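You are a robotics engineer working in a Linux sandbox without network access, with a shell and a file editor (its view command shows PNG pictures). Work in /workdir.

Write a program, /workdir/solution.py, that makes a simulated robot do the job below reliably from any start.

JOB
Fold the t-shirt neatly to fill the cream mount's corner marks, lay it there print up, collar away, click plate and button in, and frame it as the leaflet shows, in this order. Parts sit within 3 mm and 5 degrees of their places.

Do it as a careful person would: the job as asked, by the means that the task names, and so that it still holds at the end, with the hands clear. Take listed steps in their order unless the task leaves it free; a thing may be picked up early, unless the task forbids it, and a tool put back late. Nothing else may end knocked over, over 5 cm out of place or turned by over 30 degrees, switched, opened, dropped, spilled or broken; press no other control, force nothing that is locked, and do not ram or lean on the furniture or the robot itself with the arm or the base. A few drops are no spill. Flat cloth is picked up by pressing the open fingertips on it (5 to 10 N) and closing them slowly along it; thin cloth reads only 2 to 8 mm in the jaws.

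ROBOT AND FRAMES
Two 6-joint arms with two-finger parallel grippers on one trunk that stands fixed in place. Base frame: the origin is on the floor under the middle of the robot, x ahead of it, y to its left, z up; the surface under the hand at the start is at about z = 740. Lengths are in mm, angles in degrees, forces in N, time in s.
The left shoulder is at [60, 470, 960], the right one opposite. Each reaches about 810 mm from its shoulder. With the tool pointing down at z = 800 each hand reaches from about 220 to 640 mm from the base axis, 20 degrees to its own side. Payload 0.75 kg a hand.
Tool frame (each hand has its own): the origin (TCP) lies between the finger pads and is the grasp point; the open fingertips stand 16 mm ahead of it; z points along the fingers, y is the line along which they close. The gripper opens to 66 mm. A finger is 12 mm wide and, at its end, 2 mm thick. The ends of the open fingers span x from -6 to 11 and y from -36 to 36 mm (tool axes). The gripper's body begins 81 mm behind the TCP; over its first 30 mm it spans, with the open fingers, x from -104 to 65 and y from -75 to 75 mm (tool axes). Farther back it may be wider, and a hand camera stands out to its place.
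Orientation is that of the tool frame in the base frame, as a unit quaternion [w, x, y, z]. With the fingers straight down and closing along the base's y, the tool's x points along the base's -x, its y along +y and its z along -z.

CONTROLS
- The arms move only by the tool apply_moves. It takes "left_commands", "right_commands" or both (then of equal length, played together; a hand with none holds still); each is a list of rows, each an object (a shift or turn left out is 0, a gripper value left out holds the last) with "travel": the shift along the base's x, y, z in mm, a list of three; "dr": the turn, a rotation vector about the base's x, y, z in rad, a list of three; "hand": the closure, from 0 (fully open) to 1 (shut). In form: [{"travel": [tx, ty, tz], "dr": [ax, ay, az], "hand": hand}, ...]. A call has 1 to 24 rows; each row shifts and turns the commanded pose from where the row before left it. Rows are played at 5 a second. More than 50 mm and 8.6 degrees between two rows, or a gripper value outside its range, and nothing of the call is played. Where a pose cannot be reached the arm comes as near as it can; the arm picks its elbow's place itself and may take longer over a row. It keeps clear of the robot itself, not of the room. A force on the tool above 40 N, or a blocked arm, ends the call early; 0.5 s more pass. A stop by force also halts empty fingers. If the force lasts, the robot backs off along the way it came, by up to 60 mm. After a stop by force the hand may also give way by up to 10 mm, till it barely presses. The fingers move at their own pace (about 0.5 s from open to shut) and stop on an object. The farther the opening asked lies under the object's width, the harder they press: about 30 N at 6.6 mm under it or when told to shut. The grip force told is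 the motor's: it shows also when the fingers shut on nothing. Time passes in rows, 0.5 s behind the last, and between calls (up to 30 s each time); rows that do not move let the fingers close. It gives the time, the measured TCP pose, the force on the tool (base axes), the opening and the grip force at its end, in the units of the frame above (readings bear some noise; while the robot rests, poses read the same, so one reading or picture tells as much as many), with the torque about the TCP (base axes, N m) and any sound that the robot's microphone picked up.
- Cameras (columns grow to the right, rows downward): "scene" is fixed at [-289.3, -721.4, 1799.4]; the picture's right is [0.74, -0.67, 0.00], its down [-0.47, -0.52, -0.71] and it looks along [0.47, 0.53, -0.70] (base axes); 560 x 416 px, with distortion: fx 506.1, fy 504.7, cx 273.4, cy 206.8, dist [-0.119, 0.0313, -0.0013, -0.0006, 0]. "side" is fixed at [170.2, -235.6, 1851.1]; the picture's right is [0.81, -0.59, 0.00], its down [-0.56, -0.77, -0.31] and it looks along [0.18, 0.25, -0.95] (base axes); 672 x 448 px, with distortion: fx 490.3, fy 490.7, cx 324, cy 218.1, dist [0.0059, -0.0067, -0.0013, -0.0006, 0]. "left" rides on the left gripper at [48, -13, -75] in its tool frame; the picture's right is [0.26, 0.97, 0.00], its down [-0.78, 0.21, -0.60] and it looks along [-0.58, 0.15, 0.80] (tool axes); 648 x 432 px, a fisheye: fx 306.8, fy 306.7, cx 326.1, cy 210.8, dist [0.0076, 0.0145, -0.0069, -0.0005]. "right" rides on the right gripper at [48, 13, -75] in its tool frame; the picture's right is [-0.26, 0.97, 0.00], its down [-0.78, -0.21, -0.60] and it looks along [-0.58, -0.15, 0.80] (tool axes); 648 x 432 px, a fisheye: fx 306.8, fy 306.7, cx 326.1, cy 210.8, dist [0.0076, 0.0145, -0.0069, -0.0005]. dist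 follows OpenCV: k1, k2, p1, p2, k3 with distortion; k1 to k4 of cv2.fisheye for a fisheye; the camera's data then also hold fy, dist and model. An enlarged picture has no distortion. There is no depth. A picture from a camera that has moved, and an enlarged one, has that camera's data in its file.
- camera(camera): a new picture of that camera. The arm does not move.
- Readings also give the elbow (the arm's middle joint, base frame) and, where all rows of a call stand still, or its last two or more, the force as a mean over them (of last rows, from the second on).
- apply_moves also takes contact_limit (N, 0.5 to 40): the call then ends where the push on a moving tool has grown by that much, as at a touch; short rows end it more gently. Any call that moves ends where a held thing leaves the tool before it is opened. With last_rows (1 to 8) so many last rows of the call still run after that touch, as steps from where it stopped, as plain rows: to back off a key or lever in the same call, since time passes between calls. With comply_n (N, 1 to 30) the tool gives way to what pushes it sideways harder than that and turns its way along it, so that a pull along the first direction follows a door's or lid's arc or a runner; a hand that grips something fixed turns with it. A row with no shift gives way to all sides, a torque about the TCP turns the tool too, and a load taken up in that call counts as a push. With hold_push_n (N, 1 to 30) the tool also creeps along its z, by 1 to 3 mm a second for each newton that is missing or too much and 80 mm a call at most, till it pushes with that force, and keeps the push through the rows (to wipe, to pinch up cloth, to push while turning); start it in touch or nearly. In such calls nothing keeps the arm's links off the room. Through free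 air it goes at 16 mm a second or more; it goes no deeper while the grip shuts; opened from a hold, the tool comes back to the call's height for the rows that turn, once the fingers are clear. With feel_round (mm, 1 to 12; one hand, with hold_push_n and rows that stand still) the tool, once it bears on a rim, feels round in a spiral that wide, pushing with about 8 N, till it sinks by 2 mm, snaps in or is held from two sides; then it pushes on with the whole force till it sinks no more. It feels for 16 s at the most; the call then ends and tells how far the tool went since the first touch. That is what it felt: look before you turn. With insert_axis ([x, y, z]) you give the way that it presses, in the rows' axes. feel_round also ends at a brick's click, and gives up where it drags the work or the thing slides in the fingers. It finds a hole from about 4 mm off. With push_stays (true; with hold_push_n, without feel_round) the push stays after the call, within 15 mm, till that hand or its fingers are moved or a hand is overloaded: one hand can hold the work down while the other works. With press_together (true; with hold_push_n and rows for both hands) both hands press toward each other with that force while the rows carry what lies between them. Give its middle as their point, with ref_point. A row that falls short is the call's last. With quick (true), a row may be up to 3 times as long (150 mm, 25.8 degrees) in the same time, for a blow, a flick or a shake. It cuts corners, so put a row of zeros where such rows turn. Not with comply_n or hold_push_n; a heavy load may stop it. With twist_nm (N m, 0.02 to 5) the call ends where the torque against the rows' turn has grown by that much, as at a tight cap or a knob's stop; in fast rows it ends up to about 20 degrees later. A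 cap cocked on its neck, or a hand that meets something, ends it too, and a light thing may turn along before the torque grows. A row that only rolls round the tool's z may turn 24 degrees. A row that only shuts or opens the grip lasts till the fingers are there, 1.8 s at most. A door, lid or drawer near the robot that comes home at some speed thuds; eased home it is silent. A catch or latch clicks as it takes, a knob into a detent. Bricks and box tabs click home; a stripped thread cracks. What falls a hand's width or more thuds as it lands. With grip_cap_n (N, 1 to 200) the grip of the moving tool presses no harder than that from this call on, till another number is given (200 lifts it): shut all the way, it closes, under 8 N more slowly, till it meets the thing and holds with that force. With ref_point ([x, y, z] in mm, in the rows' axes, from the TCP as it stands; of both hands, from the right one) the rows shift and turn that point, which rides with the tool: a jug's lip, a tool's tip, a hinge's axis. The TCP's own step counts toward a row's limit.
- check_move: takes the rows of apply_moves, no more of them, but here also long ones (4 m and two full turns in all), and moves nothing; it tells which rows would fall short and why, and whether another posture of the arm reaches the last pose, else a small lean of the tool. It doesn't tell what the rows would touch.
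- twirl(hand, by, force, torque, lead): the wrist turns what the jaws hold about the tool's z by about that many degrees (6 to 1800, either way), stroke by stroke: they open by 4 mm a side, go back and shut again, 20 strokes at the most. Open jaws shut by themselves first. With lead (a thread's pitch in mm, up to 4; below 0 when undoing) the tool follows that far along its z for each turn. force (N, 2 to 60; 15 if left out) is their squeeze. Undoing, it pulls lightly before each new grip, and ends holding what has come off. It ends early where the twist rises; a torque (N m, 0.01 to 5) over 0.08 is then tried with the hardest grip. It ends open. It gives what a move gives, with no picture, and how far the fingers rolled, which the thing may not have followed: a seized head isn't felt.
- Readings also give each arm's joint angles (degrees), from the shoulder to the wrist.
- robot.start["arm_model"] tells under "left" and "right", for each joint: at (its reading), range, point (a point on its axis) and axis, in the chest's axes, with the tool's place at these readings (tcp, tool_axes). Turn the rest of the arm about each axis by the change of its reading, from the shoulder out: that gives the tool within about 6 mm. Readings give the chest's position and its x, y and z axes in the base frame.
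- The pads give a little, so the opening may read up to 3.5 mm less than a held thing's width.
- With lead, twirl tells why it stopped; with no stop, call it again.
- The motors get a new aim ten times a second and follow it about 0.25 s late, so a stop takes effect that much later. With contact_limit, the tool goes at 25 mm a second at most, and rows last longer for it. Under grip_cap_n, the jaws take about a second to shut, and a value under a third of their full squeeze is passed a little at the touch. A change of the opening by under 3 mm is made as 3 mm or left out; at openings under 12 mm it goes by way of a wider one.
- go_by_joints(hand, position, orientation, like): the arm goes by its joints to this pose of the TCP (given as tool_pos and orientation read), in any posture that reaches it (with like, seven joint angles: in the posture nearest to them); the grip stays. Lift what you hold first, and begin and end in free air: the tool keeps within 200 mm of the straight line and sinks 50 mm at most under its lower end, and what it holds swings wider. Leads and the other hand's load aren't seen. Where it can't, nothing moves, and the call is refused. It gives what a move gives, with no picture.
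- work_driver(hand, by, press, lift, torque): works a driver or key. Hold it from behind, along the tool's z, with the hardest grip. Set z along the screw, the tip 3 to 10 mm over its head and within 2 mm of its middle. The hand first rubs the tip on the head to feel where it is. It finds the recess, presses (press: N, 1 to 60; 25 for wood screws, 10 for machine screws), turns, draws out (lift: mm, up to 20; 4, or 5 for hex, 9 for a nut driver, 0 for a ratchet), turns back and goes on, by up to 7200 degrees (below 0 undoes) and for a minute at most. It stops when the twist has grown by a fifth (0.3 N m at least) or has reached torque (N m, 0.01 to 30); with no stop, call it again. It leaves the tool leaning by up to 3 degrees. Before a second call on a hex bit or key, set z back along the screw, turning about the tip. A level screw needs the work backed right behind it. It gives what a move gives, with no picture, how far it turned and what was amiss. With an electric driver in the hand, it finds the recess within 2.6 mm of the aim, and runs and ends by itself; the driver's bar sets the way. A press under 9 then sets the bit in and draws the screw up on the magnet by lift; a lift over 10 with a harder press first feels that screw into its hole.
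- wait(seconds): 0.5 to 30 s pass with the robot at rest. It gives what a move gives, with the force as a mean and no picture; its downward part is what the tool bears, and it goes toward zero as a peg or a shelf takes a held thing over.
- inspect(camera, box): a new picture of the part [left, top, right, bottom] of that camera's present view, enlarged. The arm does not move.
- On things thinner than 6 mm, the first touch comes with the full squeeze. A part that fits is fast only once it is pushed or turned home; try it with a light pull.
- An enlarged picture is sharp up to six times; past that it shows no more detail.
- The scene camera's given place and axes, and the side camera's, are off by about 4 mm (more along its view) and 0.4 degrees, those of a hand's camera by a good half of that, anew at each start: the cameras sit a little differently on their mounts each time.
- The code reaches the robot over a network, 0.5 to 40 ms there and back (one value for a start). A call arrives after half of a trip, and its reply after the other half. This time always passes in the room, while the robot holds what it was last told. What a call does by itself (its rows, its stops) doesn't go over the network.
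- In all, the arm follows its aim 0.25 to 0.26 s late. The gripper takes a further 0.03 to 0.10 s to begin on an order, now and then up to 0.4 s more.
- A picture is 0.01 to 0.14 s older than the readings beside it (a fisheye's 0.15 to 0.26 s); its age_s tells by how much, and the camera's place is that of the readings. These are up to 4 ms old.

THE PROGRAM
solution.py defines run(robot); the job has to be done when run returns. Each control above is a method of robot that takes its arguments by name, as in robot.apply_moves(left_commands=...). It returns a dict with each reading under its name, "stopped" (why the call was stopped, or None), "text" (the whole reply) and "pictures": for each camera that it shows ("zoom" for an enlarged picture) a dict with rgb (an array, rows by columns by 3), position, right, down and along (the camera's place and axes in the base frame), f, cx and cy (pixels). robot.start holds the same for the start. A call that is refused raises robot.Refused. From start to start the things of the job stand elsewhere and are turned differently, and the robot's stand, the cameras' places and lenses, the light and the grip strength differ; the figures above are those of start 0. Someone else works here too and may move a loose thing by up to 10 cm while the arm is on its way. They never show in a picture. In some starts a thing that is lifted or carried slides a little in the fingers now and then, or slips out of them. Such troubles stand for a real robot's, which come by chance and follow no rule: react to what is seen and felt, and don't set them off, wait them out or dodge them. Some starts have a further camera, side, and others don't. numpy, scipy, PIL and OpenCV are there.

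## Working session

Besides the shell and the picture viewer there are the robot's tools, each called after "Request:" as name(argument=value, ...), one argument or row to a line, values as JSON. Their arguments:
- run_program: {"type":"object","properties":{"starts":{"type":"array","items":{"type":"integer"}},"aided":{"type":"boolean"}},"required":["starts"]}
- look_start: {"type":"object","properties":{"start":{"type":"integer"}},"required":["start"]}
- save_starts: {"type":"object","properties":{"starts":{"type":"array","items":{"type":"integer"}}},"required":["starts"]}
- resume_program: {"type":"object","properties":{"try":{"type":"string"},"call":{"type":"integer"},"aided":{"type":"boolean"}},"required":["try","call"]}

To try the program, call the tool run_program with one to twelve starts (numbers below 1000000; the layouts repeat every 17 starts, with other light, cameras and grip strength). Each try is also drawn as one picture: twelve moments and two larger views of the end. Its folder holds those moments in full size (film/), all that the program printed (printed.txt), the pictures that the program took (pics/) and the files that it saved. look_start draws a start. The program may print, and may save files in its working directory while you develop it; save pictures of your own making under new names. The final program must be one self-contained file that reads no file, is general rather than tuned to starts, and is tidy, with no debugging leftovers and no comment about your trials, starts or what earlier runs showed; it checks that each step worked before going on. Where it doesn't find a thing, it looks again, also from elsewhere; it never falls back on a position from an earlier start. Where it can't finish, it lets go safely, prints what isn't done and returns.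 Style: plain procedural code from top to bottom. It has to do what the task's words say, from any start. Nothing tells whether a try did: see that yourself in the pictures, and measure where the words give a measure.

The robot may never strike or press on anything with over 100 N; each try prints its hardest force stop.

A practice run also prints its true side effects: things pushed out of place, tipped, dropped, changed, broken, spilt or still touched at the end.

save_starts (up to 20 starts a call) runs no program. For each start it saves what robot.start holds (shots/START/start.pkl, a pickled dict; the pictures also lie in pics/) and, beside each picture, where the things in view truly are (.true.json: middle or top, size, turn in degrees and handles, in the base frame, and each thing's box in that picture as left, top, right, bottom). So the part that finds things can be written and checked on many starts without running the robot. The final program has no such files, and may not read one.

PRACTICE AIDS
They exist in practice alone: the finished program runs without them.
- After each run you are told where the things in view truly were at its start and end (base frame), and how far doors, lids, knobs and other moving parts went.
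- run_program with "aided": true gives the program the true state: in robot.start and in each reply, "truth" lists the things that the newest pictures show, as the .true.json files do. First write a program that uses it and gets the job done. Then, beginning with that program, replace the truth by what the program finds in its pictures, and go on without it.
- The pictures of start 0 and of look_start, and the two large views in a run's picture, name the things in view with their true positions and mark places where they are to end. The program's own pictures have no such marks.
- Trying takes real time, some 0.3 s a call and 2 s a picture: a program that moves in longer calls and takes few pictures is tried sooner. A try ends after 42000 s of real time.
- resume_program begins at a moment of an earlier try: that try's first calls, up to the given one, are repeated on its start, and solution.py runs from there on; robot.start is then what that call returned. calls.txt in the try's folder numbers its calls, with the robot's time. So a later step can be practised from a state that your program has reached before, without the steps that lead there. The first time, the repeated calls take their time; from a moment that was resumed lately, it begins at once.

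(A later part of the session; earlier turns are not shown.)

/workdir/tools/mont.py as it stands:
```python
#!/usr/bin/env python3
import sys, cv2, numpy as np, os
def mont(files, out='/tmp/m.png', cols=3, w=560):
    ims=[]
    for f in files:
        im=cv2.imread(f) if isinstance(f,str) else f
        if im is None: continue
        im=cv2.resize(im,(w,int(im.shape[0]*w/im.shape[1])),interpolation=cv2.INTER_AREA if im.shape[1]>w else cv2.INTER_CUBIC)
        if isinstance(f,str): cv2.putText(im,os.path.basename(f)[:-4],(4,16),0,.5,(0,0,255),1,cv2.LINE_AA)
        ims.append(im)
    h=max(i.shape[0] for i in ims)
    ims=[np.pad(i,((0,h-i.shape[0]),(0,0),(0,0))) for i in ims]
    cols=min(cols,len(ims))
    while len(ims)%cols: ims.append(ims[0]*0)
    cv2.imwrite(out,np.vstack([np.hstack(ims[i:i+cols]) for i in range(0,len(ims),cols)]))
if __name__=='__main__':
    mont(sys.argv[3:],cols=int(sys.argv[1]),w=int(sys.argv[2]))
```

```bash
cd /workdir; cat dev/devtools.py dev/an.py; cat tools/v tools/o tools/g tools/l tools/parts
```

```text
# ---- development harness
import pickle, time, os, sys, glob, copy, json
class Logged:
    def __init__(s, r, n=0):
        s.r, s.n, s.start, s.Refused = r, n, r.start, r.Refused
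        s.t0 = time.time(); s.pending = False
        s.log = open('log.txt', 'w')
    def flush(s):
        if s.pending:
            os.makedirs('state', exist_ok=True)
            pickle.dump({**vars(S), **s.after}, open('state/%d.pkl' % s.n, 'wb'))
    def __getattr__(s, name):
        f = getattr(s.r, name)
        def call(**k):
            s.flush()
            t = time.time(); rep = f(**k); s.n += 1; s.pending = True
            s.after = copy.deepcopy({k: getattr(S, k) for k in ('sent', 'aim', 'opening', 'sense', 'reading', 'push')})
            s.after['_fix'] = [(h, not rep['stopped']) for h in HANDS if h + '_commands' in k]
            o = {a: (len(b) if a.endswith('commands') else b) for a, b in k.items()}
            line = '#%d %s %s real %.1f/%.0f' % (s.n, name, o, time.time() - t, time.time() - s.t0)
            if 'time_s' in rep:
                line += ' t=%.1f' % rep['time_s']
                for h in HANDS:
                    if h + '_commands' in k or name == 'wait':
                        S.now.update({a: b for a, b in rep.items() if a != 'pictures'}); line += ' | %s %s e%s F%s g%.1f' % (h[0], tip_of(h).round().astype(int).tolist(), (tip_of(h) - aim_of(h)).round(1).tolist(), [round(f) for f in rep[h + '_contact_force']], rep[h + '_finger_gap'])
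                extra = [l for l in rep['text'].split('\n') if not l.startswith(('time_s', 'left_', 'right_', 'chest')) and 'joints allow' not in l and not l.startswith('stops so far') or 'stopped' in l]
                line += ' ' + str(extra) if extra else ''
            if rep.get('stopped'): line += ' STOP ' + str(rep['stopped'])
            s.log.write(line + '\n'); s.log.flush()
            os.makedirs('shots', exist_ok=True)
            for c, p in rep.get('pictures', {}).items():
                q = dict(p); q['rgb'] = cv2.imencode('.jpg', p['rgb'][:, :, ::-1], [cv2.IMWRITE_JPEG_QUALITY, 97])[1]
                pickle.dump({'cam': q, 'name': k.get('camera'), 'zoom': c == 'zoom', 'now': {a: b for a, b in S.now.items() if a not in ('text', 'arm_model')}, 'truth': rep.get('truth'), 'S': {a: b for a, b in vars(S).items() if a not in ('now', 'truth')}}, open('shots/%d.pkl' % s.n, 'wb'))
            if name == 'inspect':
                fr = sys._getframe(1); names = []
                while fr: names.append(fr.f_code.co_name); fr = fr.f_back
                tag = next(n for n in names if n not in ('enlarged', 'view', 'find_shirt', 'close_look', 'lying_frame', 'sight_frame') and n[0] != '<')
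                if tag not in ('look_for', 'calibrate', 'snap'): keep(tag.replace('_', '') + ('' if k['camera'] != 'scene' else '2'), rep['pictures']['zoom'])
            if rep.get('truth'): S.truth = {**getattr(S, 'truth', {}), **{t['name'].split()[-1]: t for t in rep['truth']}}
            return rep
        return call
def say(*a):
    robot.log.write(' '.join(str(x) for x in a) + '\n'); robot.log.flush()
def dev_begin(r, run=None, call=0, state=None):
    global robot
    np.set_printoptions(precision=1, suppress=True, linewidth=200)
    if run is None:
        begin(Logged(r))
    else:
        robot = Logged(r, call)
        vars(S).update(pickle.load(open('/workdir/runs/%s/state/%d.pkl' % (run, state or call), 'rb')))
        vars(S).setdefault('clicks', 0); vars(S).setdefault('seen', {}); vars(S).setdefault('shirt_laid', False); vars(S).setdefault('watched', S.mount)
        for h, keep_aim in vars(S).pop('_fix'): take_stand(h, keep_aim)
    if r.start.get('truth'): S.truth = {**getattr(S, 'truth', {}), **{t['name'].split()[-1]: t for t in r.start['truth']}}
def keep(name, c):
    cv2.imwrite('v_%03d_%s.png' % (robot.n, name), c['rgb'][:, :, ::-1]); return c
def snap(name, centre=(460, 30, 745), half=230, cam=None):
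    return keep(name, view(cam or fixed_cameras()[0], vec(*centre), half))
def shirt():
    t = S.truth['t-shirt']; say('shirt', {k: t.get(k) for k in ('centre', 'own_corners', 'neck', 'lies_open', 'top_z')}); return t
def edges(shirt): return [[round(side_edge(shirt, s, side)) for s in (15, 100, 180, 255, 310)] for side in (1, -1)]
def caught():
    snap('held', aim_of('right'), 150)
    if not hasattr(S, 'truth'): return
    own = vec(*S.truth['t-shirt']['own_corners']); return own[0] - tip_of('right'), own[3] - tip_of('right'), own[1] - tip_of('left')
def laid():
    snap('oblique', S.mount, 140, fixed_cameras()[-1])
    if not hasattr(S, 'truth'): return
    t = S.truth['t-shirt']; return (vec(*t['corners']) - S.mount)[:, :2].round().tolist(), vec(*t['neck']) - S.mount, t['top_z']
def main(r, *steps):
    try:
        for step in steps: step()
        say('FINISHED')
    except Stuck as e: say('STUCK', e); print('STUCK', e)
    except Exception:
        import traceback; say('CRASH', traceback.format_exc()); print('CRASH')
def rigid(): main(robot, lambda: click_in('plate'), lambda: click_in('button'), set_frame)
def start_no(): return int(os.getcwd().split('start')[-1].split('_')[0])
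def run_no(): return int(os.path.basename(os.getcwd()).split('_')[0])
def layout_truth():
    th = {}
    for f in glob.glob('/workdir/shots/%d/pics/*.true.json' % (start_no() % 17)):
        for t in json.load(open(f))['things']: th[t['name'].split()[-1]] = t
    S.truth = {**th, **getattr(S, 'truth', {})}
def done(): robot.flush()
def angles(hand, p, R):
    e, w, spare = posture(hand, p, R); az = bearing(hand, w); o = heading(az)
    up = np.degrees(np.arctan2((e - shoulder(hand)) @ o, (e - shoulder(hand))[2])); fore = np.arctan2((w - e) @ o, (w - e)[2])
    roll, pitch, spin = Rotation.from_matrix((about_up(az) @ turn([0, fore, 0])).T @ R).as_euler('ZYZ', degrees=True)
    return vec(az, up - ELBOW_SET, np.degrees(fore) - up + ELBOW_SET, roll, pitch, spin, spare)
def body_points(tip, R, opening):
    op = opening / 2; P = []
    for lo, hi in (((-25, -77, -100), (25, 77, -65)), ((-110, -27, -135), (-45, 27, -92)), ((42, -25, -92), (67, 25, -68)), ((-35, -35, -230), (35, 35, -100)), ((-27, -op - 26, -62), (27, op + 26, -50)), ((-6, -op - 2, 14), (8, op + 2, 16))):
        P.append(np.stack(np.meshgrid(*[np.linspace(a, b, max(2, int((b - a) / 14) + 1)) for a, b in zip(lo, hi)]), -1).reshape(-1, 3))
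    return np.vstack(P) @ R.T + tip - TIP * R[:, 2]
_plan = plan
def plan(legs):
    from scipy.spatial import cKDTree
    steps = _plan(legs); worst = 999; told = set()
    for i, st in enumerate(steps):
        for h, (tip, R, g, _) in st.items():
            q = angles(h, tip - TIP * R[:, 2], R)
            if h not in told and not (q[6] > -1 and 12 < q[4] < 125 and abs(q[5]) < 173 and abs(q[3]) < 100 and q[2] < 172): say('UNREACHABLE', h, i, tip, q); told.add(h)
        both = [(st.get(h) or (*S.aim[h], S.opening[h]))[:3] for h in HANDS]
        if norm(both[0][0] - both[1][0]) < 330:
            d = cKDTree(body_points(*both[0])).query(body_points(*both[1]))[0].min()
            if d < worst: worst, k = d, i
    if worst < 22: say('CLOSE', round(worst), 'row', k)
    return steps
def true_part(name, part):
    t = getattr(S, 'truth', {}).get(name)
    if not t: return ''
    MT={0:(410,-247),1:(510,-248),2:(510,-348),3:(460,-198),4:(510,-448),5:(460,-298),6:(460,-298),7:(460,-298),8:(460,-498),9:(510,-248),10:(510,-248),11:(510,-248),12:(460,-198),13:(460,-298),14:(560,-398),15:(460,-298),16:(510,-248)}
    return 'TRUE tilt %d err %s' % (t['tilt'], part.top - 8.5 * part.R[:, 2] - (vec(*t['centre']) + S.mount - vec(*MT[start_no() % 17], BOARD)))
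import sys, pickle, glob, os, json, numpy as np, cv2
sys.path[:0]=['/workdir/dev','/workdir/tools']
np.set_printoptions(precision=1, suppress=True, linewidth=200)
from mont import mont
for f in ['/workdir/dev/base.py']+sorted(glob.glob('/workdir/dev/p_*.py')): exec(compile(open(f).read(),f,'exec'))
def shot(run,n):
    d=pickle.load(open(f'/workdir/runs/{run}/shots/{n}.pkl','rb'))
    c=d['cam']; c['rgb']=np.ascontiguousarray(cv2.imdecode(c['rgb'],1)[:,:,::-1]); c['_now']=d['now']; c['_name']=d['name']; c['_zoom']=d['zoom']; c['_truth']=d['truth']
    if 'S' in d:
        vars(S).update(d['S']); S.now=d['now']
        if 'tint' not in d['S']: S.tint=tints(run)
        if run.startswith('030'): recal(run)
        c=corrected(d['name'],c)
    return c
def ortho_(c,x0,x1,y0,y1,z,res=1.0):
    X,Y=np.meshgrid(np.arange(x1,x0,-res),np.arange(y1,y0,-res),indexing='ij')
    uv=project(c,np.stack([X,Y,X*0+z],-1)).astype(np.float32)
    return cv2.remap(c['rgb'],uv[...,0],uv[...,1],cv2.INTER_LINEAR)
def bgr(a): return np.ascontiguousarray(a[:,:,::-1])
def truth_of(s):
    th={}
    for f in glob.glob(f'/workdir/shots/{s%17}/pics/*.true.json'):
        for t in json.load(open(f))['things']: th[t['name'].split()[-1]]=t
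    return th
def say(*a): print(*a)
def edges(shirt): return [[round(side_edge(shirt, s, side)) for s in (15, 100, 180, 255, 310)] for side in (1, -1)]
def grid(im,x1,y1,res,step=50,col=(255,0,0)):
    im=im.copy()
    for x in range(int(x1//step)*step,int(x1-im.shape[0]*res),-step):
        r=int((x1-x)/res); cv2.line(im,(0,r),(8,r),col,1); cv2.putText(im,str(x),(9,r+4),0,.35,col,1)
    for y in range(int(y1//step)*step,int(y1-im.shape[1]*res),-step):
        c=int((y1-y)/res); cv2.line(im,(c,im.shape[0]-8),(c,im.shape[0]),col,1); cv2.putText(im,str(y),(c-10,im.shape[0]-11),0,.35,col,1)
    return im
def named(run,pat):
    return [int(os.path.basename(f).split('_')[1]) for f in sorted(glob.glob(f'/workdir/runs/{run}/v_*{pat}*.png'))]
def runs_of(n): return [os.path.basename(d) for d in sorted(glob.glob('/workdir/runs/%03d_*'%n),key=lambda d:int(d.split('start')[1]))]

def recal(run):
    s,S.mount=pickle.load(open(f'/workdir/runs/{run}/sight.pkl','rb')); S.arm_error={h:np.zeros(9) for h in HANDS}; S.lens_error={}; S.sent={}; S.aim={}; S.push={}; S.reading={}; S.sense={h:np.zeros(6) for h in HANDS}
    solve_errors([(n,int(p is not None),np.c_[E,np.eye(len(x),3)*(p is not None)] if n in HANDS else E,x-(0 if len(x)==6 else vec(0,0,1.2)),C) for n,p,E,x,C in s])
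def named_shot(run,pat): return shot(run,named(run,pat)[0])
def named(run,pat):
    return [int(os.path.basename(f).split('_')[1].split('.')[0]) for f in sorted(glob.glob(f'/workdir/runs/{run}/v_*_{pat}.png'))]
def plan_view(c,x0,x1,y0,y1,res,z=745,label=''):
    im=cv2.resize(bgr(ortho_(c,x0,x1,y0,y1,z,res/2)),None,fx=.5,fy=.5,interpolation=cv2.INTER_AREA)
    im=grid(im,x1,y1,res,200 if res>2.5 else 100 if res>1 else 50); cv2.putText(im,label,(40,14),0,.45,(0,0,255),1,cv2.LINE_AA); return im
def angles(hand, p, R):
    e, w, spare = posture(hand, p, R); az = bearing(hand, w); o = heading(az)
    up = np.degrees(np.arctan2((e - shoulder(hand)) @ o, (e - shoulder(hand))[2])); fore = np.arctan2((w - e) @ o, (w - e)[2])
    roll, pitch, spin = Rotation.from_matrix((about_up(az) @ turn([0, fore, 0])).T @ R).as_euler('ZYZ', degrees=True)
    return vec(az, up - ELBOW_SET, np.degrees(fore) - up + ELBOW_SET, roll, pitch, spin)
COL=[(200,0,0),(0,0,220),(0,150,0),(200,0,200),(0,160,200),(200,160,0),(0,0,0),(120,120,120),(90,0,120),(0,90,255),(120,60,0),(0,200,120)]
def scatter(x,y,c,xr=None,yr=None,title='',w=260,h=220):
    xr=xr or (min(x),max(x)+1e-9); yr=yr or (min(y),max(y)+1e-9); im=np.full((h,w,3),255,np.uint8)
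    X=lambda v:int(5+(v-xr[0])/(xr[1]-xr[0])*(w-10)); Y=lambda v:int(h-5-(v-yr[0])/(yr[1]-yr[0])*(h-10))
    for v in np.arange(np.ceil(yr[0]),yr[1]+.01,max(1,round((yr[1]-yr[0])/6))): cv2.line(im,(0,Y(v)),(w,Y(v)),(220,220,220)); cv2.putText(im,'%g'%v,(0,Y(v)),0,.3,(0,0,0))
    cv2.line(im,(X(0),0),(X(0),h),(220,220,220))
    for a,b,k in zip(x,y,c): cv2.circle(im,(X(a),Y(b)),1,COL[int(k)%12],-1)
    cv2.putText(im,'%s x %.0f..%.0f'%(title,*xr),(25,12),0,.4,(0,0,0)); cv2.rectangle(im,(0,0),(w-1,h-1),(0,0,0)); return im

_T={}
def start_cam(run,name):
    f=f'/workdir/runs/{run}/pics/000_{name}.png'; c=json.load(open(f[:-4]+'.json')); c={k:(np.array(v) if isinstance(v,list) else v) for k,v in c.items()}; c['rgb']=bgr(cv2.imread(f)); return c
def tints(run):
    if run not in _T: _T[run]={n:tint_of(start_cam(run,n)) for n in ('side','scene','left','right')}
    return _T[run]
MT={0:(410,-247),1:(510,-248),2:(510,-348),3:(460,-198),4:(510,-448),5:(460,-298),6:(460,-298),7:(460,-298),8:(460,-498),9:(510,-248),10:(510,-248),11:(510,-248),12:(460,-198),13:(460,-298),14:(560,-398),15:(460,-298),16:(510,-248)}
#!/usr/bin/env python3
# tools/v RUN PATTERN[,PATTERN] [cols] [width] [starts]: montage of a batch's v_ pictures
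import sys,glob,cv2
sys.path.insert(0,'/workdir/tools')
from mont import mont
a=sys.argv[1:]+[None]*4
ims=[]
for run in a[0].split(','):
  for d in sorted(glob.glob('/workdir/runs/%03d_*'%int(run)),key=lambda d:int(d.split('start')[1])):
    s=d.split('start')[1]
    if a[4] and s not in a[4].split(','): continue
    fs=sorted({f for p in a[1].split(',') for f in glob.glob(d+'/v_*_%s.png'%p)})
    for f in fs:
        im=cv2.imread(f); w=int(a[3] or 400); im=cv2.resize(im,(w,int(im.shape[0]*w/im.shape[1])),interpolation=cv2.INTER_AREA)
        cv2.putText(im,s+' '+f.split('/v_')[1][:-4],(3,14),0,.45,(0,0,255),1,cv2.LINE_AA); ims.append(im)
mont(ims,cols=int(a[2] or 4),w=int(a[3] or 400))
#!/usr/bin/env python3
# tools/o RUN PATTERNS x0,x1,y0,y1 cols res [starts]: top-down montage; 'm' prefix = relative to the mount, 'z' = relative to fold zone
exec(open('/workdir/dev/an.py').read())
a=sys.argv[1:]+[None]*4; rel=a[2][0] if a[2][0] in 'mz' else ''; box=np.array(list(map(float,a[2].lstrip('mz').split(',')))); res=float(a[4]); ims=[]
for n in a[0].split(','):
  for run in runs_of(int(n)):
    s=run.split('start')[1]
    if a[5] and s not in a[5].split(','): continue
    for f in sorted({f for p in a[1].split(',') for f in glob.glob(f'/workdir/runs/{run}/v_*_{p}.png')}):
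        k=os.path.basename(f)[:-4].split('_'); c=shot(run,int(k[1]))
        o=np.repeat({'':vec(0,0),'m':S.mount[:2],'z':vec(getattr(S,'edge',0),getattr(S,'lane',0))}[rel],2)
        ims.append(plan_view(c,*(box+o),res,755,s+' '+k[1]+k[2]))
mont(ims,cols=int(a[3]),w=ims[0].shape[1])
#!/bin/bash
# tools/g RUN regex [start]: matching log lines
for d in /workdir/runs/$(printf %03d $1)_start${3:-*}; do echo "== $(basename $d)"; grep -E "$2" $d/log.txt | sed -E "s/apply_moves//; s/_commands//g; s/'//g; s/array//g; s/ +/ /g; s/real [^ ]*//; s/\(the readings are from after the stop\)//; s/; the commanded pose is now the measured one//g; s/ STOP .*/ STOP/; s/([0-9]\.[0-9])[0-9]+/\1/g" | cut -c1-${W:-170}; tail -n 4 $d/printed.txt; done
#!/bin/bash
# tools/l RUN [start]: condensed log
for n in $(echo $1 | tr , ' '); do for d in /workdir/runs/$(printf %03d $n)_start${2:-*}; do echo "== $(basename $d)"; sed -E "s/apply_moves//; s/_commands//g; s/'//g; s/\{camera: (\w+), box[^}]*\}/\1/; s/array//g; s/ +/ /g; s/\(the readings are from after the stop\)//; s/; the commanded pose is now the measured one//g; s/ STOP .*/ STOP/" $d/log.txt | grep -v "${3:-^shirt}" | cut -c1-${W:-230}; tail -n 8 $d/printed.txt; done; done
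#!/usr/bin/env python3
# tools/parts RUN: one line per start with the story of plate and button
import re,glob,sys
for d in sorted(glob.glob('/workdir/runs/%03d_*'%int(sys.argv[1])),key=lambda d:int(d.split('start')[1])):
    try: L=open(d+'/log.txt').read().split('\n')
    except Exception: continue
    out=[]; z=[]; last=None
    def tt(l):
        t=re.search(r'TRUE tilt (\d+)',l); return '/'+t[1] if t else ''
    for l in L:
        if z and not l.startswith(('try','#','UNR','CLOSE')): out.append('pecks%d:%.1f,%.1f'%(len(z)-1,max([z[0]-v for v in z[1:-1]] or [0]),z[0]-z[-1])); z=[]
        if l.startswith('part '): last=l.split()[1][0]+l.split(']')[1].split()[0]+tt(l)
        elif l.startswith('down') and last: out.append('| take '+last); last=None
        elif l.startswith('side '): w=l.split(); out.append('psi%s(%s%s)'%(w[2],re.search(r'\] (\d+) ?(TRUE|$)',l)[1],tt(l)))
        elif l.startswith('try'): z.append([float(x) for x in re.findall(r'-?\d+\.\d*',l)][4])
        elif l.startswith('stood'): out.append('put')
        elif l.startswith('pressed'): out.append('press'+l.split()[1]+('!' if l.split()[-1]!='0' else ''))
        elif l.startswith('placed') and (tt(l) not in ('','/0','/1','/2','/3') or 'None' in l): out.append('placed'+tt(l)+('None' if 'None' in l else ''))
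        elif l.startswith(('MISSED','DROPPED','STUCK','CRASH','CLICK')): out.append(l[:14])
        elif 'STOP' in l: out.append('STOP'+l.split()[0]+('left' if 'held thing' in l else ''))
    print(d.split('start')[1],' '.join(out))
```

```bash
cd /workdir; W=200 tools/g 58 '^(placed|costs|pressed|part|side)' 363 | head -40; tools/g 58 '^(packet|half|MEND|SLIPPED)' | grep -v "^Done\|^$" | cut -c1-110; ls runs/058_start362 | head -60 | tr '\n' ' '
```

```text
== 058_start363
part plate [-125.8 204. 7.1] 1 -62 TRUE tilt 0 err [-2. -1.9 -0.4]
part plate [ -41.2 -254.7 6.7] 1 167 TRUE tilt 0 err [ 3.9 2.4 -0.8]
costs 1.0 4.8
part button [-121.5 129.6 7.3] 0 0 TRUE tilt 0 err [-1.5 -0.4 -0.2]
side 11 15 cost 7.5 0.9 [ -0.4 -10.7 -5.5] [ 2.3 1.6 -11.1] 15 TRUE tilt 11 err [4.1 3.4 0.5]
costs 0.6 4.5
part button [ 42.5 -179.4 7.3] 0 0 TRUE tilt 0 err [ 2.5 3.6 -1.2]
part plate [ -41.2 -254.9 7.1] 1 167 TRUE tilt 0 err [ 3.9 2.1 -0.4]
placed plate (([-0.1, -0.1, 0.2]), 1.2, -89.9, 0, TRUE tilt 0 err [-0.2 0.1 -1.3])
pressed 17 [-0.2 0.8 -0.6] 1
placed plate (([-0.7, -0.5, -0.2]), 0.3, -89.9, 0, TRUE tilt 0 err [-0.7 -0.4 0.3])
costs 0.8 4.4
part button [ 42.5 -179.6 7. ] 0 0 TRUE tilt 0 err [ 2.5 3.4 -1.5]
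side 11 15 cost 5.4 1.3 [-1.1 -7.9 -4.3] [ 3.1 2. -11.6] 15 TRUE tilt 11 err [4. 2.6 1.2]
costs 14.3 4.7
placed button (([ 1.5, 4.2, -11.4]), 180.0, 180.0, np.float64(4.7), TRUE tilt 0 err [1.5 3.2 4.1])
costs 13.4 4.9
part button [120.7 4. -1.7] 180 0 TRUE tilt 0 err [1.7 3. 3.8]
costs 8.5 2.2
part button [122.9 4.4 -0.5] 180 0 TRUE tilt 0 err [3.9 3.4 5. ]
side 165 -13 cost 1.5 0.3 [-1.9 -4.7 -0.7] [ 5.6 1.3 -5.7] 13 TRUE tilt 14 err [ 5. 1.1 -1.9]
costs 12.3 4.2
placed button (([ 3.4, 3.2, -11.7]), 180.0, 180.0, np.float64(4.2), TRUE tilt 0 err [3.4 2.2 3.8])
costs 13.5 5.1
part button [120.7 3.9 -1.7] 180 0 TRUE tilt 0 err [1.7 2.9 3.8]
costs 8.2 2.2
part button [122.8 4.1 -0.5] 180 0 TRUE tilt 0 err [3.8 3.1 5. ]
side 164 -13 cost 1.6 0.4 [-1.6 -4.7 -0.8] [ 3.9 1.5 -6.4] 13 TRUE tilt 15 err [ 4.2 1. -2.4]
costs 12.6 4.4
placed button (([ 3.5, 3.4, -11.6]), 180.0, 180.0, np.float64(4.4), TRUE tilt 0 err [3.5 2.4 3.9])
costs 13.2 4.9
part button [120.9 4.1 -1.5] 180 0 TRUE tilt 0 err [1.9 3.1 4. ]
costs 8.5 2.2
part button [122.7 4.2 -0.6] 180 0 TRUE tilt 0 err [3.7 3.2 4.9]
side 165 -14 cost 1.3 0.5 [-1.8 -4.2 -0.7] [ 4.9 1.1 -5.8] 13 TRUE tilt 15 err [ 4.3 0.4 -1.8]
costs 12.3 4.3
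placed button (([ 3.5, 3.6, -11.5]), 180.0, 180.0, np.float64(4.4), TRUE tilt 0 err [3.5 2.6 4. ])
costs 13.0 4.9
part button [120.7 4.1 -1.5] 180 0 TRUE tilt 0 err [1.7 3.1 4. ]
== 058_start357
half -8 345 3
packet [-17.3 -1.1 0. ] yaw 0.5 size 178 149 fill 0.8
packet [-9. -4.5 0. ] yaw -2.0 size 171 146 fill 0.9
packet [-5. -3. 0.] yaw 0.0 size 170 146 fill 0.9
packet [-5. -3. 0.] yaw 0.0 size 170 146 fill 0.9
== 058_start358
half -3 346 4
packet [-13.7 -11.2 0. ] yaw -1.9 size 179 154 fill 0.8
packet [-5. 3.5 0. ] yaw 0.0 size 170 151 fill 0.9
packet [-4. 2.5 0. ] yaw 0.0 size 170 151 fill 0.9
packet [-4. 2.5 0. ] yaw 0.0 size 170 151 fill 0.9
== 058_start361
half -9 346 3
packet [-24.5 5.6 0. ] yaw 11.2 size 176 154 fill 0.8
packet [-0.6 -0.2 -0. ] yaw -7.0 size 176 159 fill 0.8
packet [-3.6 -2.6 -0. ] yaw -1.9 size 174 159 fill 0.8
packet [-3.8 -3.2 0. ] yaw -1.3 size 174 159 fill 0.8
== 058_start362
half -4 345 3
packet [-19.9 1.1 0. ] yaw 2.5 size 183 157 fill 0.8
packet [-19.2 -16.1 0. ] yaw -2.7 size 172 164 fill 0.8
packet [-2.6 -2.2 0. ] yaw -0.8 size 172 160 fill 0.9
packet [-2.6 -2.6 0. ] yaw -0.8 size 172 161 fill 0.8
== 058_start363
half -5 344 -1
packet [-12.3 -0.9 0. ] yaw 8.3 size 175 170 fill 0.8
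packet [-4.3 12.9 -0. ] yaw -4.6 size 175 160 fill 0.8
packet [-3.5 -0.5 0. ] yaw 0.0 size 173 161 fill 0.8
Not done: click the button in, set the frame (the button did not click in).
== 058_start364
half -1 343 5
packet [-17.1 3.6 0. ] yaw -7.0 size 176 153 fill 0.8
packet [ -9.5 -16.9 0. ] yaw -7.4 size 175 161 fill 0.8
packet [-0.4 -6.8 -0. ] yaw -0.9 size 172 158 fill 0.8
packet [-1.3 -5.8 0. ] yaw -0.8 size 172 157 fill 0.8
packet [-1.3 -5.8 0. ] yaw -0.8 size 172 157 fill 0.8
== 058_start365
half -1 341 3
packet [-8.2 -7.6 -0. ] yaw 0.4 size 165 152 fill 0.9
packet [-2.2 -9.8 0. ] yaw -5.8 size 169 161 fill 0.8
packet [-1. -4.5 0. ] yaw -1.7 size 169 157 fill 0.9
packet [-1.5 -4.7 0. ] yaw -1.4 size 168 157 fill 0.9
== 058_start366
Not done: fold the shirt, lay it on the mount, click the plate in, click the button in, set the frame (plate o
== 058_start368
half -3 344 1
packet [-10.7 -3.4 0. ] yaw -1.4 size 159 151 fill 0.8
packet [-2.8 -7.5 0. ] yaw -4.8 size 165 152 fill 0.8
packet [ 0. -3.5 0. ] yaw -2.6 size 166 152 fill 0.8
packet [-0. -3.5 0. ] yaw -2.6 size 166 152 fill 0.8
== 058_start369
half -6 347 0
packet [-13.8 -11.3 0. ] yaw 8.6 size 175 173 fill 0.8
packet [-9. 6.1 0. ] yaw -2.9 size 172 166 fill 0.8
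packet [-4. 2.5 0. ] yaw 0.0 size 172 165 fill 0.8
packet [-4. 2.5 0. ] yaw 0.0 size 172 165 fill 0.8
== 058_start371
half -3 345 -4
packet [-6.3 -7.7 0. ] yaw 5.9 size 172 152 fill 0.9
packet [-2.3 6.6 0. ] yaw -2.5 size 171 152 fill 0.8
packet [-2.3 5.8 0. ] yaw -2.2 size 171 152 fill 0.9
packet [-2.4 3.9 0. ] yaw -1.4 size 171 150 fill 0.9
packet [-2.4 3.9 0. ] yaw -1.4 size 171 150 fill 0.9
== 058_start373
half -3 345 3
packet [-11.5 -6.6 0. ] yaw 4.4 size 178 157 fill 0.9
packet [-10.5 -3.7 -0. ] yaw -5.0 size 172 158 fill 0.8
packet [-3.4 -1.7 0. ] yaw -1.1 size 172 159 fill 0.8
packet [-3.4 -1.7 0. ] yaw -1.1 size 172 159 fill 0.8
calls.txt film film.png log.txt pics printed.txt shots solution.py state v_026_findframe2.png v_028_findframe2.png v_032_takeframe2.png v_038_findframe2.png v_070_sightpart.png v_074_sightpart.png v_078_sightpart.png v_090_sightfromside.png v_093_sightfromside.png v_104_sightpart.png v_106_findheap2.png v_108_findheap2.png v_110_findframe2.png v_119_findframe2.png v_125_sightpart.png v_134_sightheld.png v_144_sightpart.png v_150_sightpart.png v_152_findheap2.png v_154_findheap2.png v_156_hasmoved2.png v_164_held.png v_169_findlaid2.png v_178_follow2.png v_185_follow2.png v_194_findpacket2.png v_202_findpacket2.png v_203_oblique.png v_209_findpacket2.png v_210_oblique.png v_215_sightpart.png v_225_sightheld.png v_229_sightheld.png v_255_sightpart.png v_264_sightpart.png v_270_sightpart.png v_280_sightfromside.png v_283_sightfromside.png v_288_sightheld.png v_302_sightpart.png v_310_sightpart.png v_312_findpacket2.png v_313_oblique.png v_315_findframe2.png v_317_findframe2.png v_322_takeframe2.png v_328_findframe2.png v_330_findframe2.png v_333_takeframe2.png v_337_lowerframe2.png v_338_lowerframe.png 
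```

```bash
cd /workdir; tools/l 58 366 '^#' | head -60; ls runs/058_start366 | head -80 | tr '\n' ' '; sed -n 25,34p runs/058_start365/log.txt | cut -c1-330
```

```text
== 058_start366
words 0.42
part plate [-121.5 193.6 6.8] 2 -170 TRUE tilt 0 err [ 1.6 -1.2 -0.7]
down [ 3.4 -0.3 1.7] 745.6 [0. 0.]
held plate [ 1.1 -0.1 -10. ] [ -0.1 -0.7 -10.9] [-0.4 -0. -0. ] TRUE tilt 0 err [ 1.2 -0.9 -0.3]
stood [ 1.8 -1. 0.7] [-1.4 -0.3]
words 0.21
part plate [ -42.9 -193.5 12.5] 18 153 TRUE tilt 2 err [-4.3 63.2 5.4]
pegs -0.004688620567321777 0.040351835545152426
pegs -0.013811096549034119 0.05378979444503784
pegs -0.013911232352256775 0.04240815527737141
pegs -0.012920811772346497 0.03426612913608551
pegs -0.01584470272064209 0.04038148373365402
pegs -0.014258667826652527 0.0363969411700964
pegs -0.01551443338394165 0.038620201870799065
pegs -0.009477317333221436 0.056456731632351875
costs 2.47 4.37
part button [-223.8 -132.9 6.8] 0 0 TRUE tilt 0 err [ 0.2 -0.9 -0.7]
heap [471.8 -28.9 745. ] 74.9 [-2.6 -1.1 -5. ] [168.5 1.1 -5. ] [1. 3.3]
frame left [483.7 340.8 788.1] -20.3 0.0
pinch [(left, ([526.9, 118.2, 741. ]), ([-3.7, -2.7, 0.3]), 12, 5.5)]
pegs -0.010204628109931946 0.03946957737207413
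pegs -0.012627869844436646 0.048912499099969864
pegs -0.014436423778533936 0.04575211554765701
pegs -0.016598984599113464 0.039076998829841614
pegs -0.00894877314567566 0.036247726529836655
pegs -0.012113496661186218 0.041709836572408676
pegs -0.007300883531570435 0.042894184589385986
pegs -0.013246789574623108 0.04052787274122238
costs 2.25 4.17
part button [-223.7 -133. 6.7] 0 0 TRUE tilt 0 err [ 0.3 -1. -0.8]
heap [436.8 83. 745. ] 68.2 [-7.7 -5.3 -5. ] [169.5 5.7 -5. ] [1.5 4.3]
frame left [479.9 401.7 788. ] -0.4 0.0
pinch [(left, ([505.1, 225.2, 741. ]), ([ 1.9, -3. , 0.1]), 9, 4.0)]
pegs -0.012672871351242065 0.04233418591320515
pegs -0.01259639859199524 0.03852192685008049
pegs -0.00998668372631073 0.04320031404495239
pegs -0.011747807264328003 0.03296925313770771
pegs -0.01228468120098114 0.03434392251074314
pegs -0.00654931366443634 0.06562719121575356
pegs -0.013147339224815369 0.052484048530459404
pegs -0.014050498604774475 0.036915337666869164
costs 2.43 3.82
part button [-223.5 -133.2 6.5] 0 0 TRUE tilt 0 err [ 0.5 -1.2 -1. ]
heap [412.7 189.3 745. ] 66.0 [-8.3 -6.7 -5. ] [168.6 7.9 -5. ] [1.7 5.7]
pegs -0.010880351066589355 0.03216602839529514
pegs -0.014453485608100891 0.04141700081527233
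pegs -0.013957351446151733 0.04086676426231861
pegs -0.017191067337989807 0.04141471907496452
pegs -0.016191408038139343 0.039200348779559135
pegs -0.012083366513252258 0.04207521863281727
pegs -0.013779044151306152 0.04188774526119232
pegs -0.011473849415779114 0.03818528540432453
costs 2.68 4.05
part button [-223.6 -133.2 6.5] 0 0 TRUE tilt 0 err [ 0.4 -1.2 -1. ]
heap [412.6 189.4 745. ] 65.9 [-8.3 -6.6 -5. ] [167.8 8.9 -5. ] [1.6 5.6]
FINISHED
Not done: fold the shirt, lay it on the mount, click the plate in, click the button in, set the frame (plate or button was not found).
calls.txt film film.png log.txt pics printed.txt shots solution.py state v_026_findframe.png v_032_sightpart.png v_042_sightheld.png v_053_sightpart.png v_059_tipplateover.png v_063_tipplateover.png v_074_tipplateover.png v_078_tipplateover.png v_088_tipplateover.png v_092_tipplateover.png v_103_tipplateover.png v_107_tipplateover.png v_117_tipplateover.png v_121_tipplateover.png v_134_tipplateover.png v_138_tipplateover.png v_148_tipplateover.png v_152_tipplateover.png v_162_tipplateover.png v_166_tipplateover.png v_175_sightpart.png v_177_findheap.png v_179_findheap.png v_181_findframe.png v_183_findframe.png v_186_takeframe.png v_192_findframe.png v_200_findframe.png v_207_tipplateover.png v_211_tipplateover.png v_224_tipplateover.png v_228_tipplateover.png v_239_tipplateover.png v_243_tipplateover.png v_253_tipplateover.png v_257_tipplateover.png v_268_tipplateover.png v_272_tipplateover.png v_282_tipplateover.png v_286_tipplateover.png v_297_tipplateover.png v_301_tipplateover.png v_313_tipplateover.png v_317_tipplateover.png v_327_sightpart.png v_329_findheap.png v_331_findheap.png v_333_findframe.png v_335_findframe.png v_340_takeframe.png v_346_findframe.png v_354_findframe.png v_361_tipplateover.png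 v_365_tipplateover.png v_376_tipplateover.png v_380_tipplateover.png v_391_tipplateover.png v_395_tipplateover.png v_406_tipplateover.png v_410_tipplateover.png v_420_tipplateover.png v_424_tipplateover.png v_434_tipplateover.png v_438_tipplateover.png v_448_tipplateover.png v_452_tipplateover.png v_465_tipplateover.png v_469_tipplateover.png v_479_sightpart.png v_481_findheap.png v_483_findheap.png #25 camera {'camera': 'side'} real 1.3/98
#26 inspect {'camera': 'side', 'box': [62, 162, 339, 442]} real 1.1/100
#27 apply_moves {'left_commands': 12} real 7.6/107 t=38.9 | l [412, 239, 838] e[0.6, 1.7, 1.8] F[-7, 5, 2] g42.9
#28 inspect {'camera': 'side', 'box': [61, 162, 338, 441]} real 0.9/108
#29 apply_moves {'left_commands': 1} real 2.2/111 t=39.7 | l [414, 239, 800] e[2.5, 1.6, -0.8] F[2, 0, 3] g42.9
#30 apply_moves {'left_commands': 1} real 1.6/112 t=40.4 | l [412, 237, 798] e[0.1, -0.4, -3.1] F[9, -4, -4] g42.9
#31 apply_moves {'left_commands': 7} real 3.3/115 t=41.7 | l [413, 237, 789] e[1.6, -0.5, 22.6] F[2, -1, 0] g44.6 ['stopped in row 4 (left hand): the force on the tool passed its limit at 47 N (the readings are from after the stop); the commanded pose is now the measured one'] STOP stopped in row 4 (left hand): the force on the 
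#32 apply_moves {'left_commands': 6} real 4.8/120 t=43.8 | l [416, 235, 821] e[2.5, -2.2, 2.7] F[0, 2, -5] g25.8
#33 apply_moves {'left_commands': 12} real 7.5/128 t=46.8 | l [168, 637, 1040] e[-2.0, -2.7, -0.3] F[-2, -4, -5] g25.8
#34 camera {'camera': 'side'} real 1.1/129
```

```bash
cd /workdir; python3 - <<'E'
import cv2,glob,sys
sys.path.insert(0,'tools')
from mont import mont
ims=[]
for f in ['058_start366/v_053_sightpart','058_start366/v_059_tipplateover','058_start366/v_063_tipplateover','058_start366/v_074_tipplateover']:
    ims.append(cv2.imread('runs/'+f+'.png'))
for f in sorted(glob.glob('runs/058_start363/v_*sightpart*.png'))[-30:-26]: ims.append(cv2.imread(f)); print(f)
mont(ims,cols=4,w=380)
E
sed -n 44,80p runs/058_start366/log.txt | cut -c1-200; grep -n "^placed button" -B6 runs/058_start363/log.txt | head -20 | cut -c1-150; ls runs/058_start363/v_*sightpart*
```

```text
runs/058_start363/v_367_sightpart.png
runs/058_start363/v_415_sightpart.png
runs/058_start363/v_421_sightpart.png
runs/058_start363/v_425_sightpart.png
#41 camera {'camera': 'right'} real 1.6/149
#42 inspect {'camera': 'right', 'box': [164, 40, 467, 273]} real 1.4/150
held plate [  1.1  -0.1 -10. ] [ -0.1  -0.7 -10.9] [-0.4 -0.  -0. ] TRUE tilt 0 err [ 1.2 -0.9 -0.3]
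#43 apply_moves {'right_commands': 13} real 12.5/163 t=54.1 | r [473, -501, 767] e[1.9, -2.8, 5.7] F[1, 1, 4] g18.8
#44 apply_moves {'right_commands': 5} real 5.1/168 t=55.6 | r [469, -496, 748] e[-1.2, 2.8, -2.6] F[-8, 2, 4] g18.8
#45 apply_moves {'right_commands': 5} real 5.1/173 t=57.1 | r [470, -499, 751] e[-0.3, -0.8, 1.0] F[-6, 2, 3] g18.8
#46 apply_moves {'right_commands': 4} real 5.0/178 t=58.4 | r [472, -499, 747] e[2.0, -0.2, 2.7] F[-2, 1, 10] g18.8
stood [ 1.8 -1.   0.7] [-1.4 -0.3]
#47 apply_moves {'right_commands': 9} real 5.6/184 t=61.1 | r [468, -500, 786] e[-2.5, -0.8, -6.0] F[-1, 0, -5] g40.5
#48 apply_moves {'right_commands': 11} real 6.8/190 t=63.9 | r [171, -640, 1042] e[1.2, 0.1, 1.5] F[1, 0, -5] g40.5
#49 inspect {'camera': 'side', 'box': [361, 192, 651, 448]} real 1.1/192
#50 apply_moves {'right_commands': 11} real 6.6/198 t=66.6 | r [474, -497, 819] e[-0.5, 3.8, 0.8] F[-10, 2, 1] g46.5
#51 wait {'seconds': 0.5} real 2.8/201 t=67.7 | l [182, 647, 1052] e[1.2, 3.3, 2.1] F[1, -1, 0] g66.0 | r [475, -497, 819] e[-0.3, 3.8, 0.8] F[-9, 1, 1] g46.5
#52 camera {'camera': 'right'} real 1.5/202
#53 inspect {'camera': 'right', 'box': [330, 0, 511, 153]} real 1.3/204
words 0.21
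part plate [ -42.9 -193.5   12.5] 18 153 TRUE tilt 2 err [-4.3 63.2  5.4]
#54 apply_moves {'right_commands': 6} real 4.2/208 t=69.5 | r [470, -452, 820] e[-2.6, -2.0, -1.5] F[10, -2, -3] g46.5
#55 wait {'seconds': 0.5} real 2.5/211 t=70.5 | l [182, 647, 1052] e[1.1, 3.3, 2.1] F[1, -1, 0] g66.0 | r [470, -452, 820] e[-2.7, -1.9, -1.4] F[9, -2, -4] g46.5
#56 camera {'camera': 'right'} real 1.4/212
#57 wait {'seconds': 0.5} real 2.2/214 t=71.6 | l [182, 647, 1052] e[1.1, 3.3, 2.1] F[0, 0, -1] g66.0 | r [470, -452, 820] e[-2.8, -1.8, -1.4] F[9, -1, -4] g46.5
#58 camera {'camera': 'right'} real 1.3/215
#59 inspect {'camera': 'right', 'box': [212, 0, 434, 200]} real 1.6/217
#60 apply_moves {'right_commands': 4} real 3.4/221 t=73.3 | r [467, -437, 829] e[0.2, 0.6, -1.1] F[11, 0, -4] g46.5
#61 wait {'seconds': 0.5} real 2.3/223 t=74.3 | l [181, 647, 1053] e[0.7, 3.5, 2.2] F[1, -1, 0] g66.0 | r [467, -437, 829] e[0.2, 0.6, -1.1] F[10, 0, -3] g46.5
#62 camera {'camera': 'right'} real 1.4/225
#63 inspect {'camera': 'right', 'box': [230, 0, 444, 187]} real 1.8/227
pegs -0.004688620567321777 0.040351835545152426
#64 apply_moves {'right_commands': 2} real 4.1/231 t=76.2 | r [468, -442, 778] e[1.3, -1.5, 2.7] F[2, 1, 4] g50.5
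#65 apply_moves {'right_commands': 1} real 1.5/232 t=76.9 | r [467, -441, 775] e[-0.3, -0.3, -0.2] F[2, -1, 4] g50.5
#66 apply_moves {'right_commands': 9} real 5.6/238 t=79.2 | r [456, -459, 757] e[-0.3, 0.2, -2.7] F[9, 2, -5] g50.5
#67 apply_moves {'right_commands': 12} real 6.3/244 t=82.1 | r [169, -639, 1043] e[-0.7, 0.9, 2.5] F[0, 0, -5] g50.5
#68 inspect {'camera': 'side', 'box': [361, 192, 651, 448]} real 1.0/245
#69 apply_moves {'right_commands': 11} real 6.8/252 t=84.9 | r [472, -434, 819] e[0.8, 0.7, 0.1] F[-9, -1, 2] g47.5
#70 wait {'seconds': 0.5} real 2.2/254 t=85.9 | l [181, 647, 1053] e[0.7, 3.6, 2.2] F[1, 0, 1] g66.0 | r [472, -433, 819] e[1.0, 0.8, 0.1] F[-9, 0, 2] g47.5
#71 camera {'camera': 'right'} real 1.3/256
#72 wait {'seconds': 0.5} real 2.0/258 t=86.9 | l [181, 647, 1053] e[0.7, 3.6, 2.2] F[1, -1, 0] g66.0 | r [472, -433, 819] e[1.2, 0.8, 0.1] F[-7, -1, 2] g47.5
307-#244 apply_moves {'right_commands': 1} real 3.3/3579 t=365.3 | r [588, -290, 752] e[0.0, -0.0, -0.0] F[-13, -4, 9] g22.3
308-#245 apply_moves {'right_commands': 9} real 5.7/3584 t=367.9 | r [587, -292, 795] e[-0.7, -1.7, -5.6] F[2, -1, -5] g40.5
309-#246 wait {'seconds': 0.5} real 1.8/3586 t=368.9 | l [171, 642, 1042] e[1.0, 2.2, 2.0] F[0, -1, 0] g63.8 | r [587, -292, 795] e[-0.5, -1.6, -5.1] 
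310-#247 camera {'camera': 'right'} real 1.0/3587
311-#248 inspect {'camera': 'right', 'box': [208, 0, 445, 170]} real 1.1/3588
312-costs 14.32 4.75
313:placed button (array([  1.5,   4.2, -11.4]), 180.0, 180.0, np.float64(4.7), 'TRUE tilt 0 err [1.5 3.2 4.1]')
--
388-#308 apply_moves {'right_commands': 1} real 3.1/3848 t=450.1 | r [586, -295, 752] e[0.5, 0.1, 0.3] F[-5, -1, 2] g21.8
389-#309 apply_moves {'right_commands': 9} real 8.1/3856 t=452.9 | r [588, -296, 804] e[2.4, -0.4, 4.9] F[-8, -2, -3] g39.8
390-#310 wait {'seconds': 0.5} real 2.8/3859 t=453.9 | l [172, 642, 1042] e[1.8, 1.5, 2.2] F[0, -2, 0] g63.8 | r [588, -296, 805] e[2.6, -0.4, 5.2] F[
391-#311 camera {'camera': 'right'} real 1.1/3860
392-#312 inspect {'camera': 'right', 'box': [214, 8, 449, 239]} real 1.0/3861
393-costs 12.39 4.24
394:placed button (array([  3.4,   3.2, -11.7]), 180.0, 180.0, np.float64(4.2), 'TRUE tilt 0 err [3.4 2.2 3.8]')
--
445-#353 apply_moves {'right_commands': 1} real 2.1/4018 t=506.0 | r [585, -294, 751] e[-0.0, 0.1, -0.2] F[19, 4, -2] g21.8
446-#354 apply_moves {'right_commands': 9} real 7.3/4025 t=509.6 | r [587, -295, 798] e[1.9, -0.5, -1.7] F[-1, -1, -6] g39.8
447-#355 wait {'seconds': 0.5} real 1.7/4027 t=510.6 | l [171, 642, 1042] e[0.8, 2.5, 2.1] F[0, -2, -1] g63.8 | r [587, -295, 798] e[2.2, -0.5, -1.1] 
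448-#356 camera {'camera': 'right'} real 1.0/4028
runs/058_start363/v_046_sightpart.png
runs/058_start363/v_064_sightpart.png
runs/058_start363/v_071_sightpart.png
runs/058_start363/v_095_sightpart.png
runs/058_start363/v_161_sightpart.png
runs/058_start363/v_191_sightpart.png
runs/058_start363/v_198_sightpart.png
runs/058_start363/v_204_sightpart.png
runs/058_start363/v_248_sightpart.png
runs/058_start363/v_254_sightpart.png
runs/058_start363/v_258_sightpart.png
runs/058_start363/v_312_sightpart.png
runs/058_start363/v_318_sightpart.png
runs/058_start363/v_322_sightpart.png
runs/058_start363/v_357_sightpart.png
runs/058_start363/v_363_sightpart.png
runs/058_start363/v_367_sightpart.png
runs/058_start363/v_415_sightpart.png
runs/058_start363/v_421_sightpart.png
runs/058_start363/v_425_sightpart.png
runs/058_start363/v_429_sightpart.png
runs/058_start363/v_433_sightpart.png
runs/058_start363/v_458_sightpart.png
runs/058_start363/v_490_sightpart.png
runs/058_start363/v_496_sightpart.png
runs/058_start363/v_500_sightpart.png
runs/058_start363/v_504_sightpart.png
runs/058_start363/v_508_sightpart.png
runs/058_start363/v_512_sightpart.png
runs/058_start363/v_516_sightpart.png
runs/058_start363/v_520_sightpart.png
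runs/058_start363/v_524_sightpart.png
runs/058_start363/v_576_sightpart.png
runs/058_start363/v_582_sightpart.png
runs/058_start363/v_586_sightpart.png
runs/058_start363/v_620_sightpart.png
runs/058_start363/v_626_sightpart.png
runs/058_start363/v_630_sightpart.png
runs/058_start363/v_634_sightpart.png
runs/058_start363/v_638_sightpart.png
runs/058_start363/v_687_sightpart.png
runs/058_start363/v_693_sightpart.png
runs/058_start363/v_697_sightpart.png
runs/058_start363/v_701_sightpart.png
runs/058_start363/v_705_sightpart.png
runs/058_start363/v_741_sightpart.png
```

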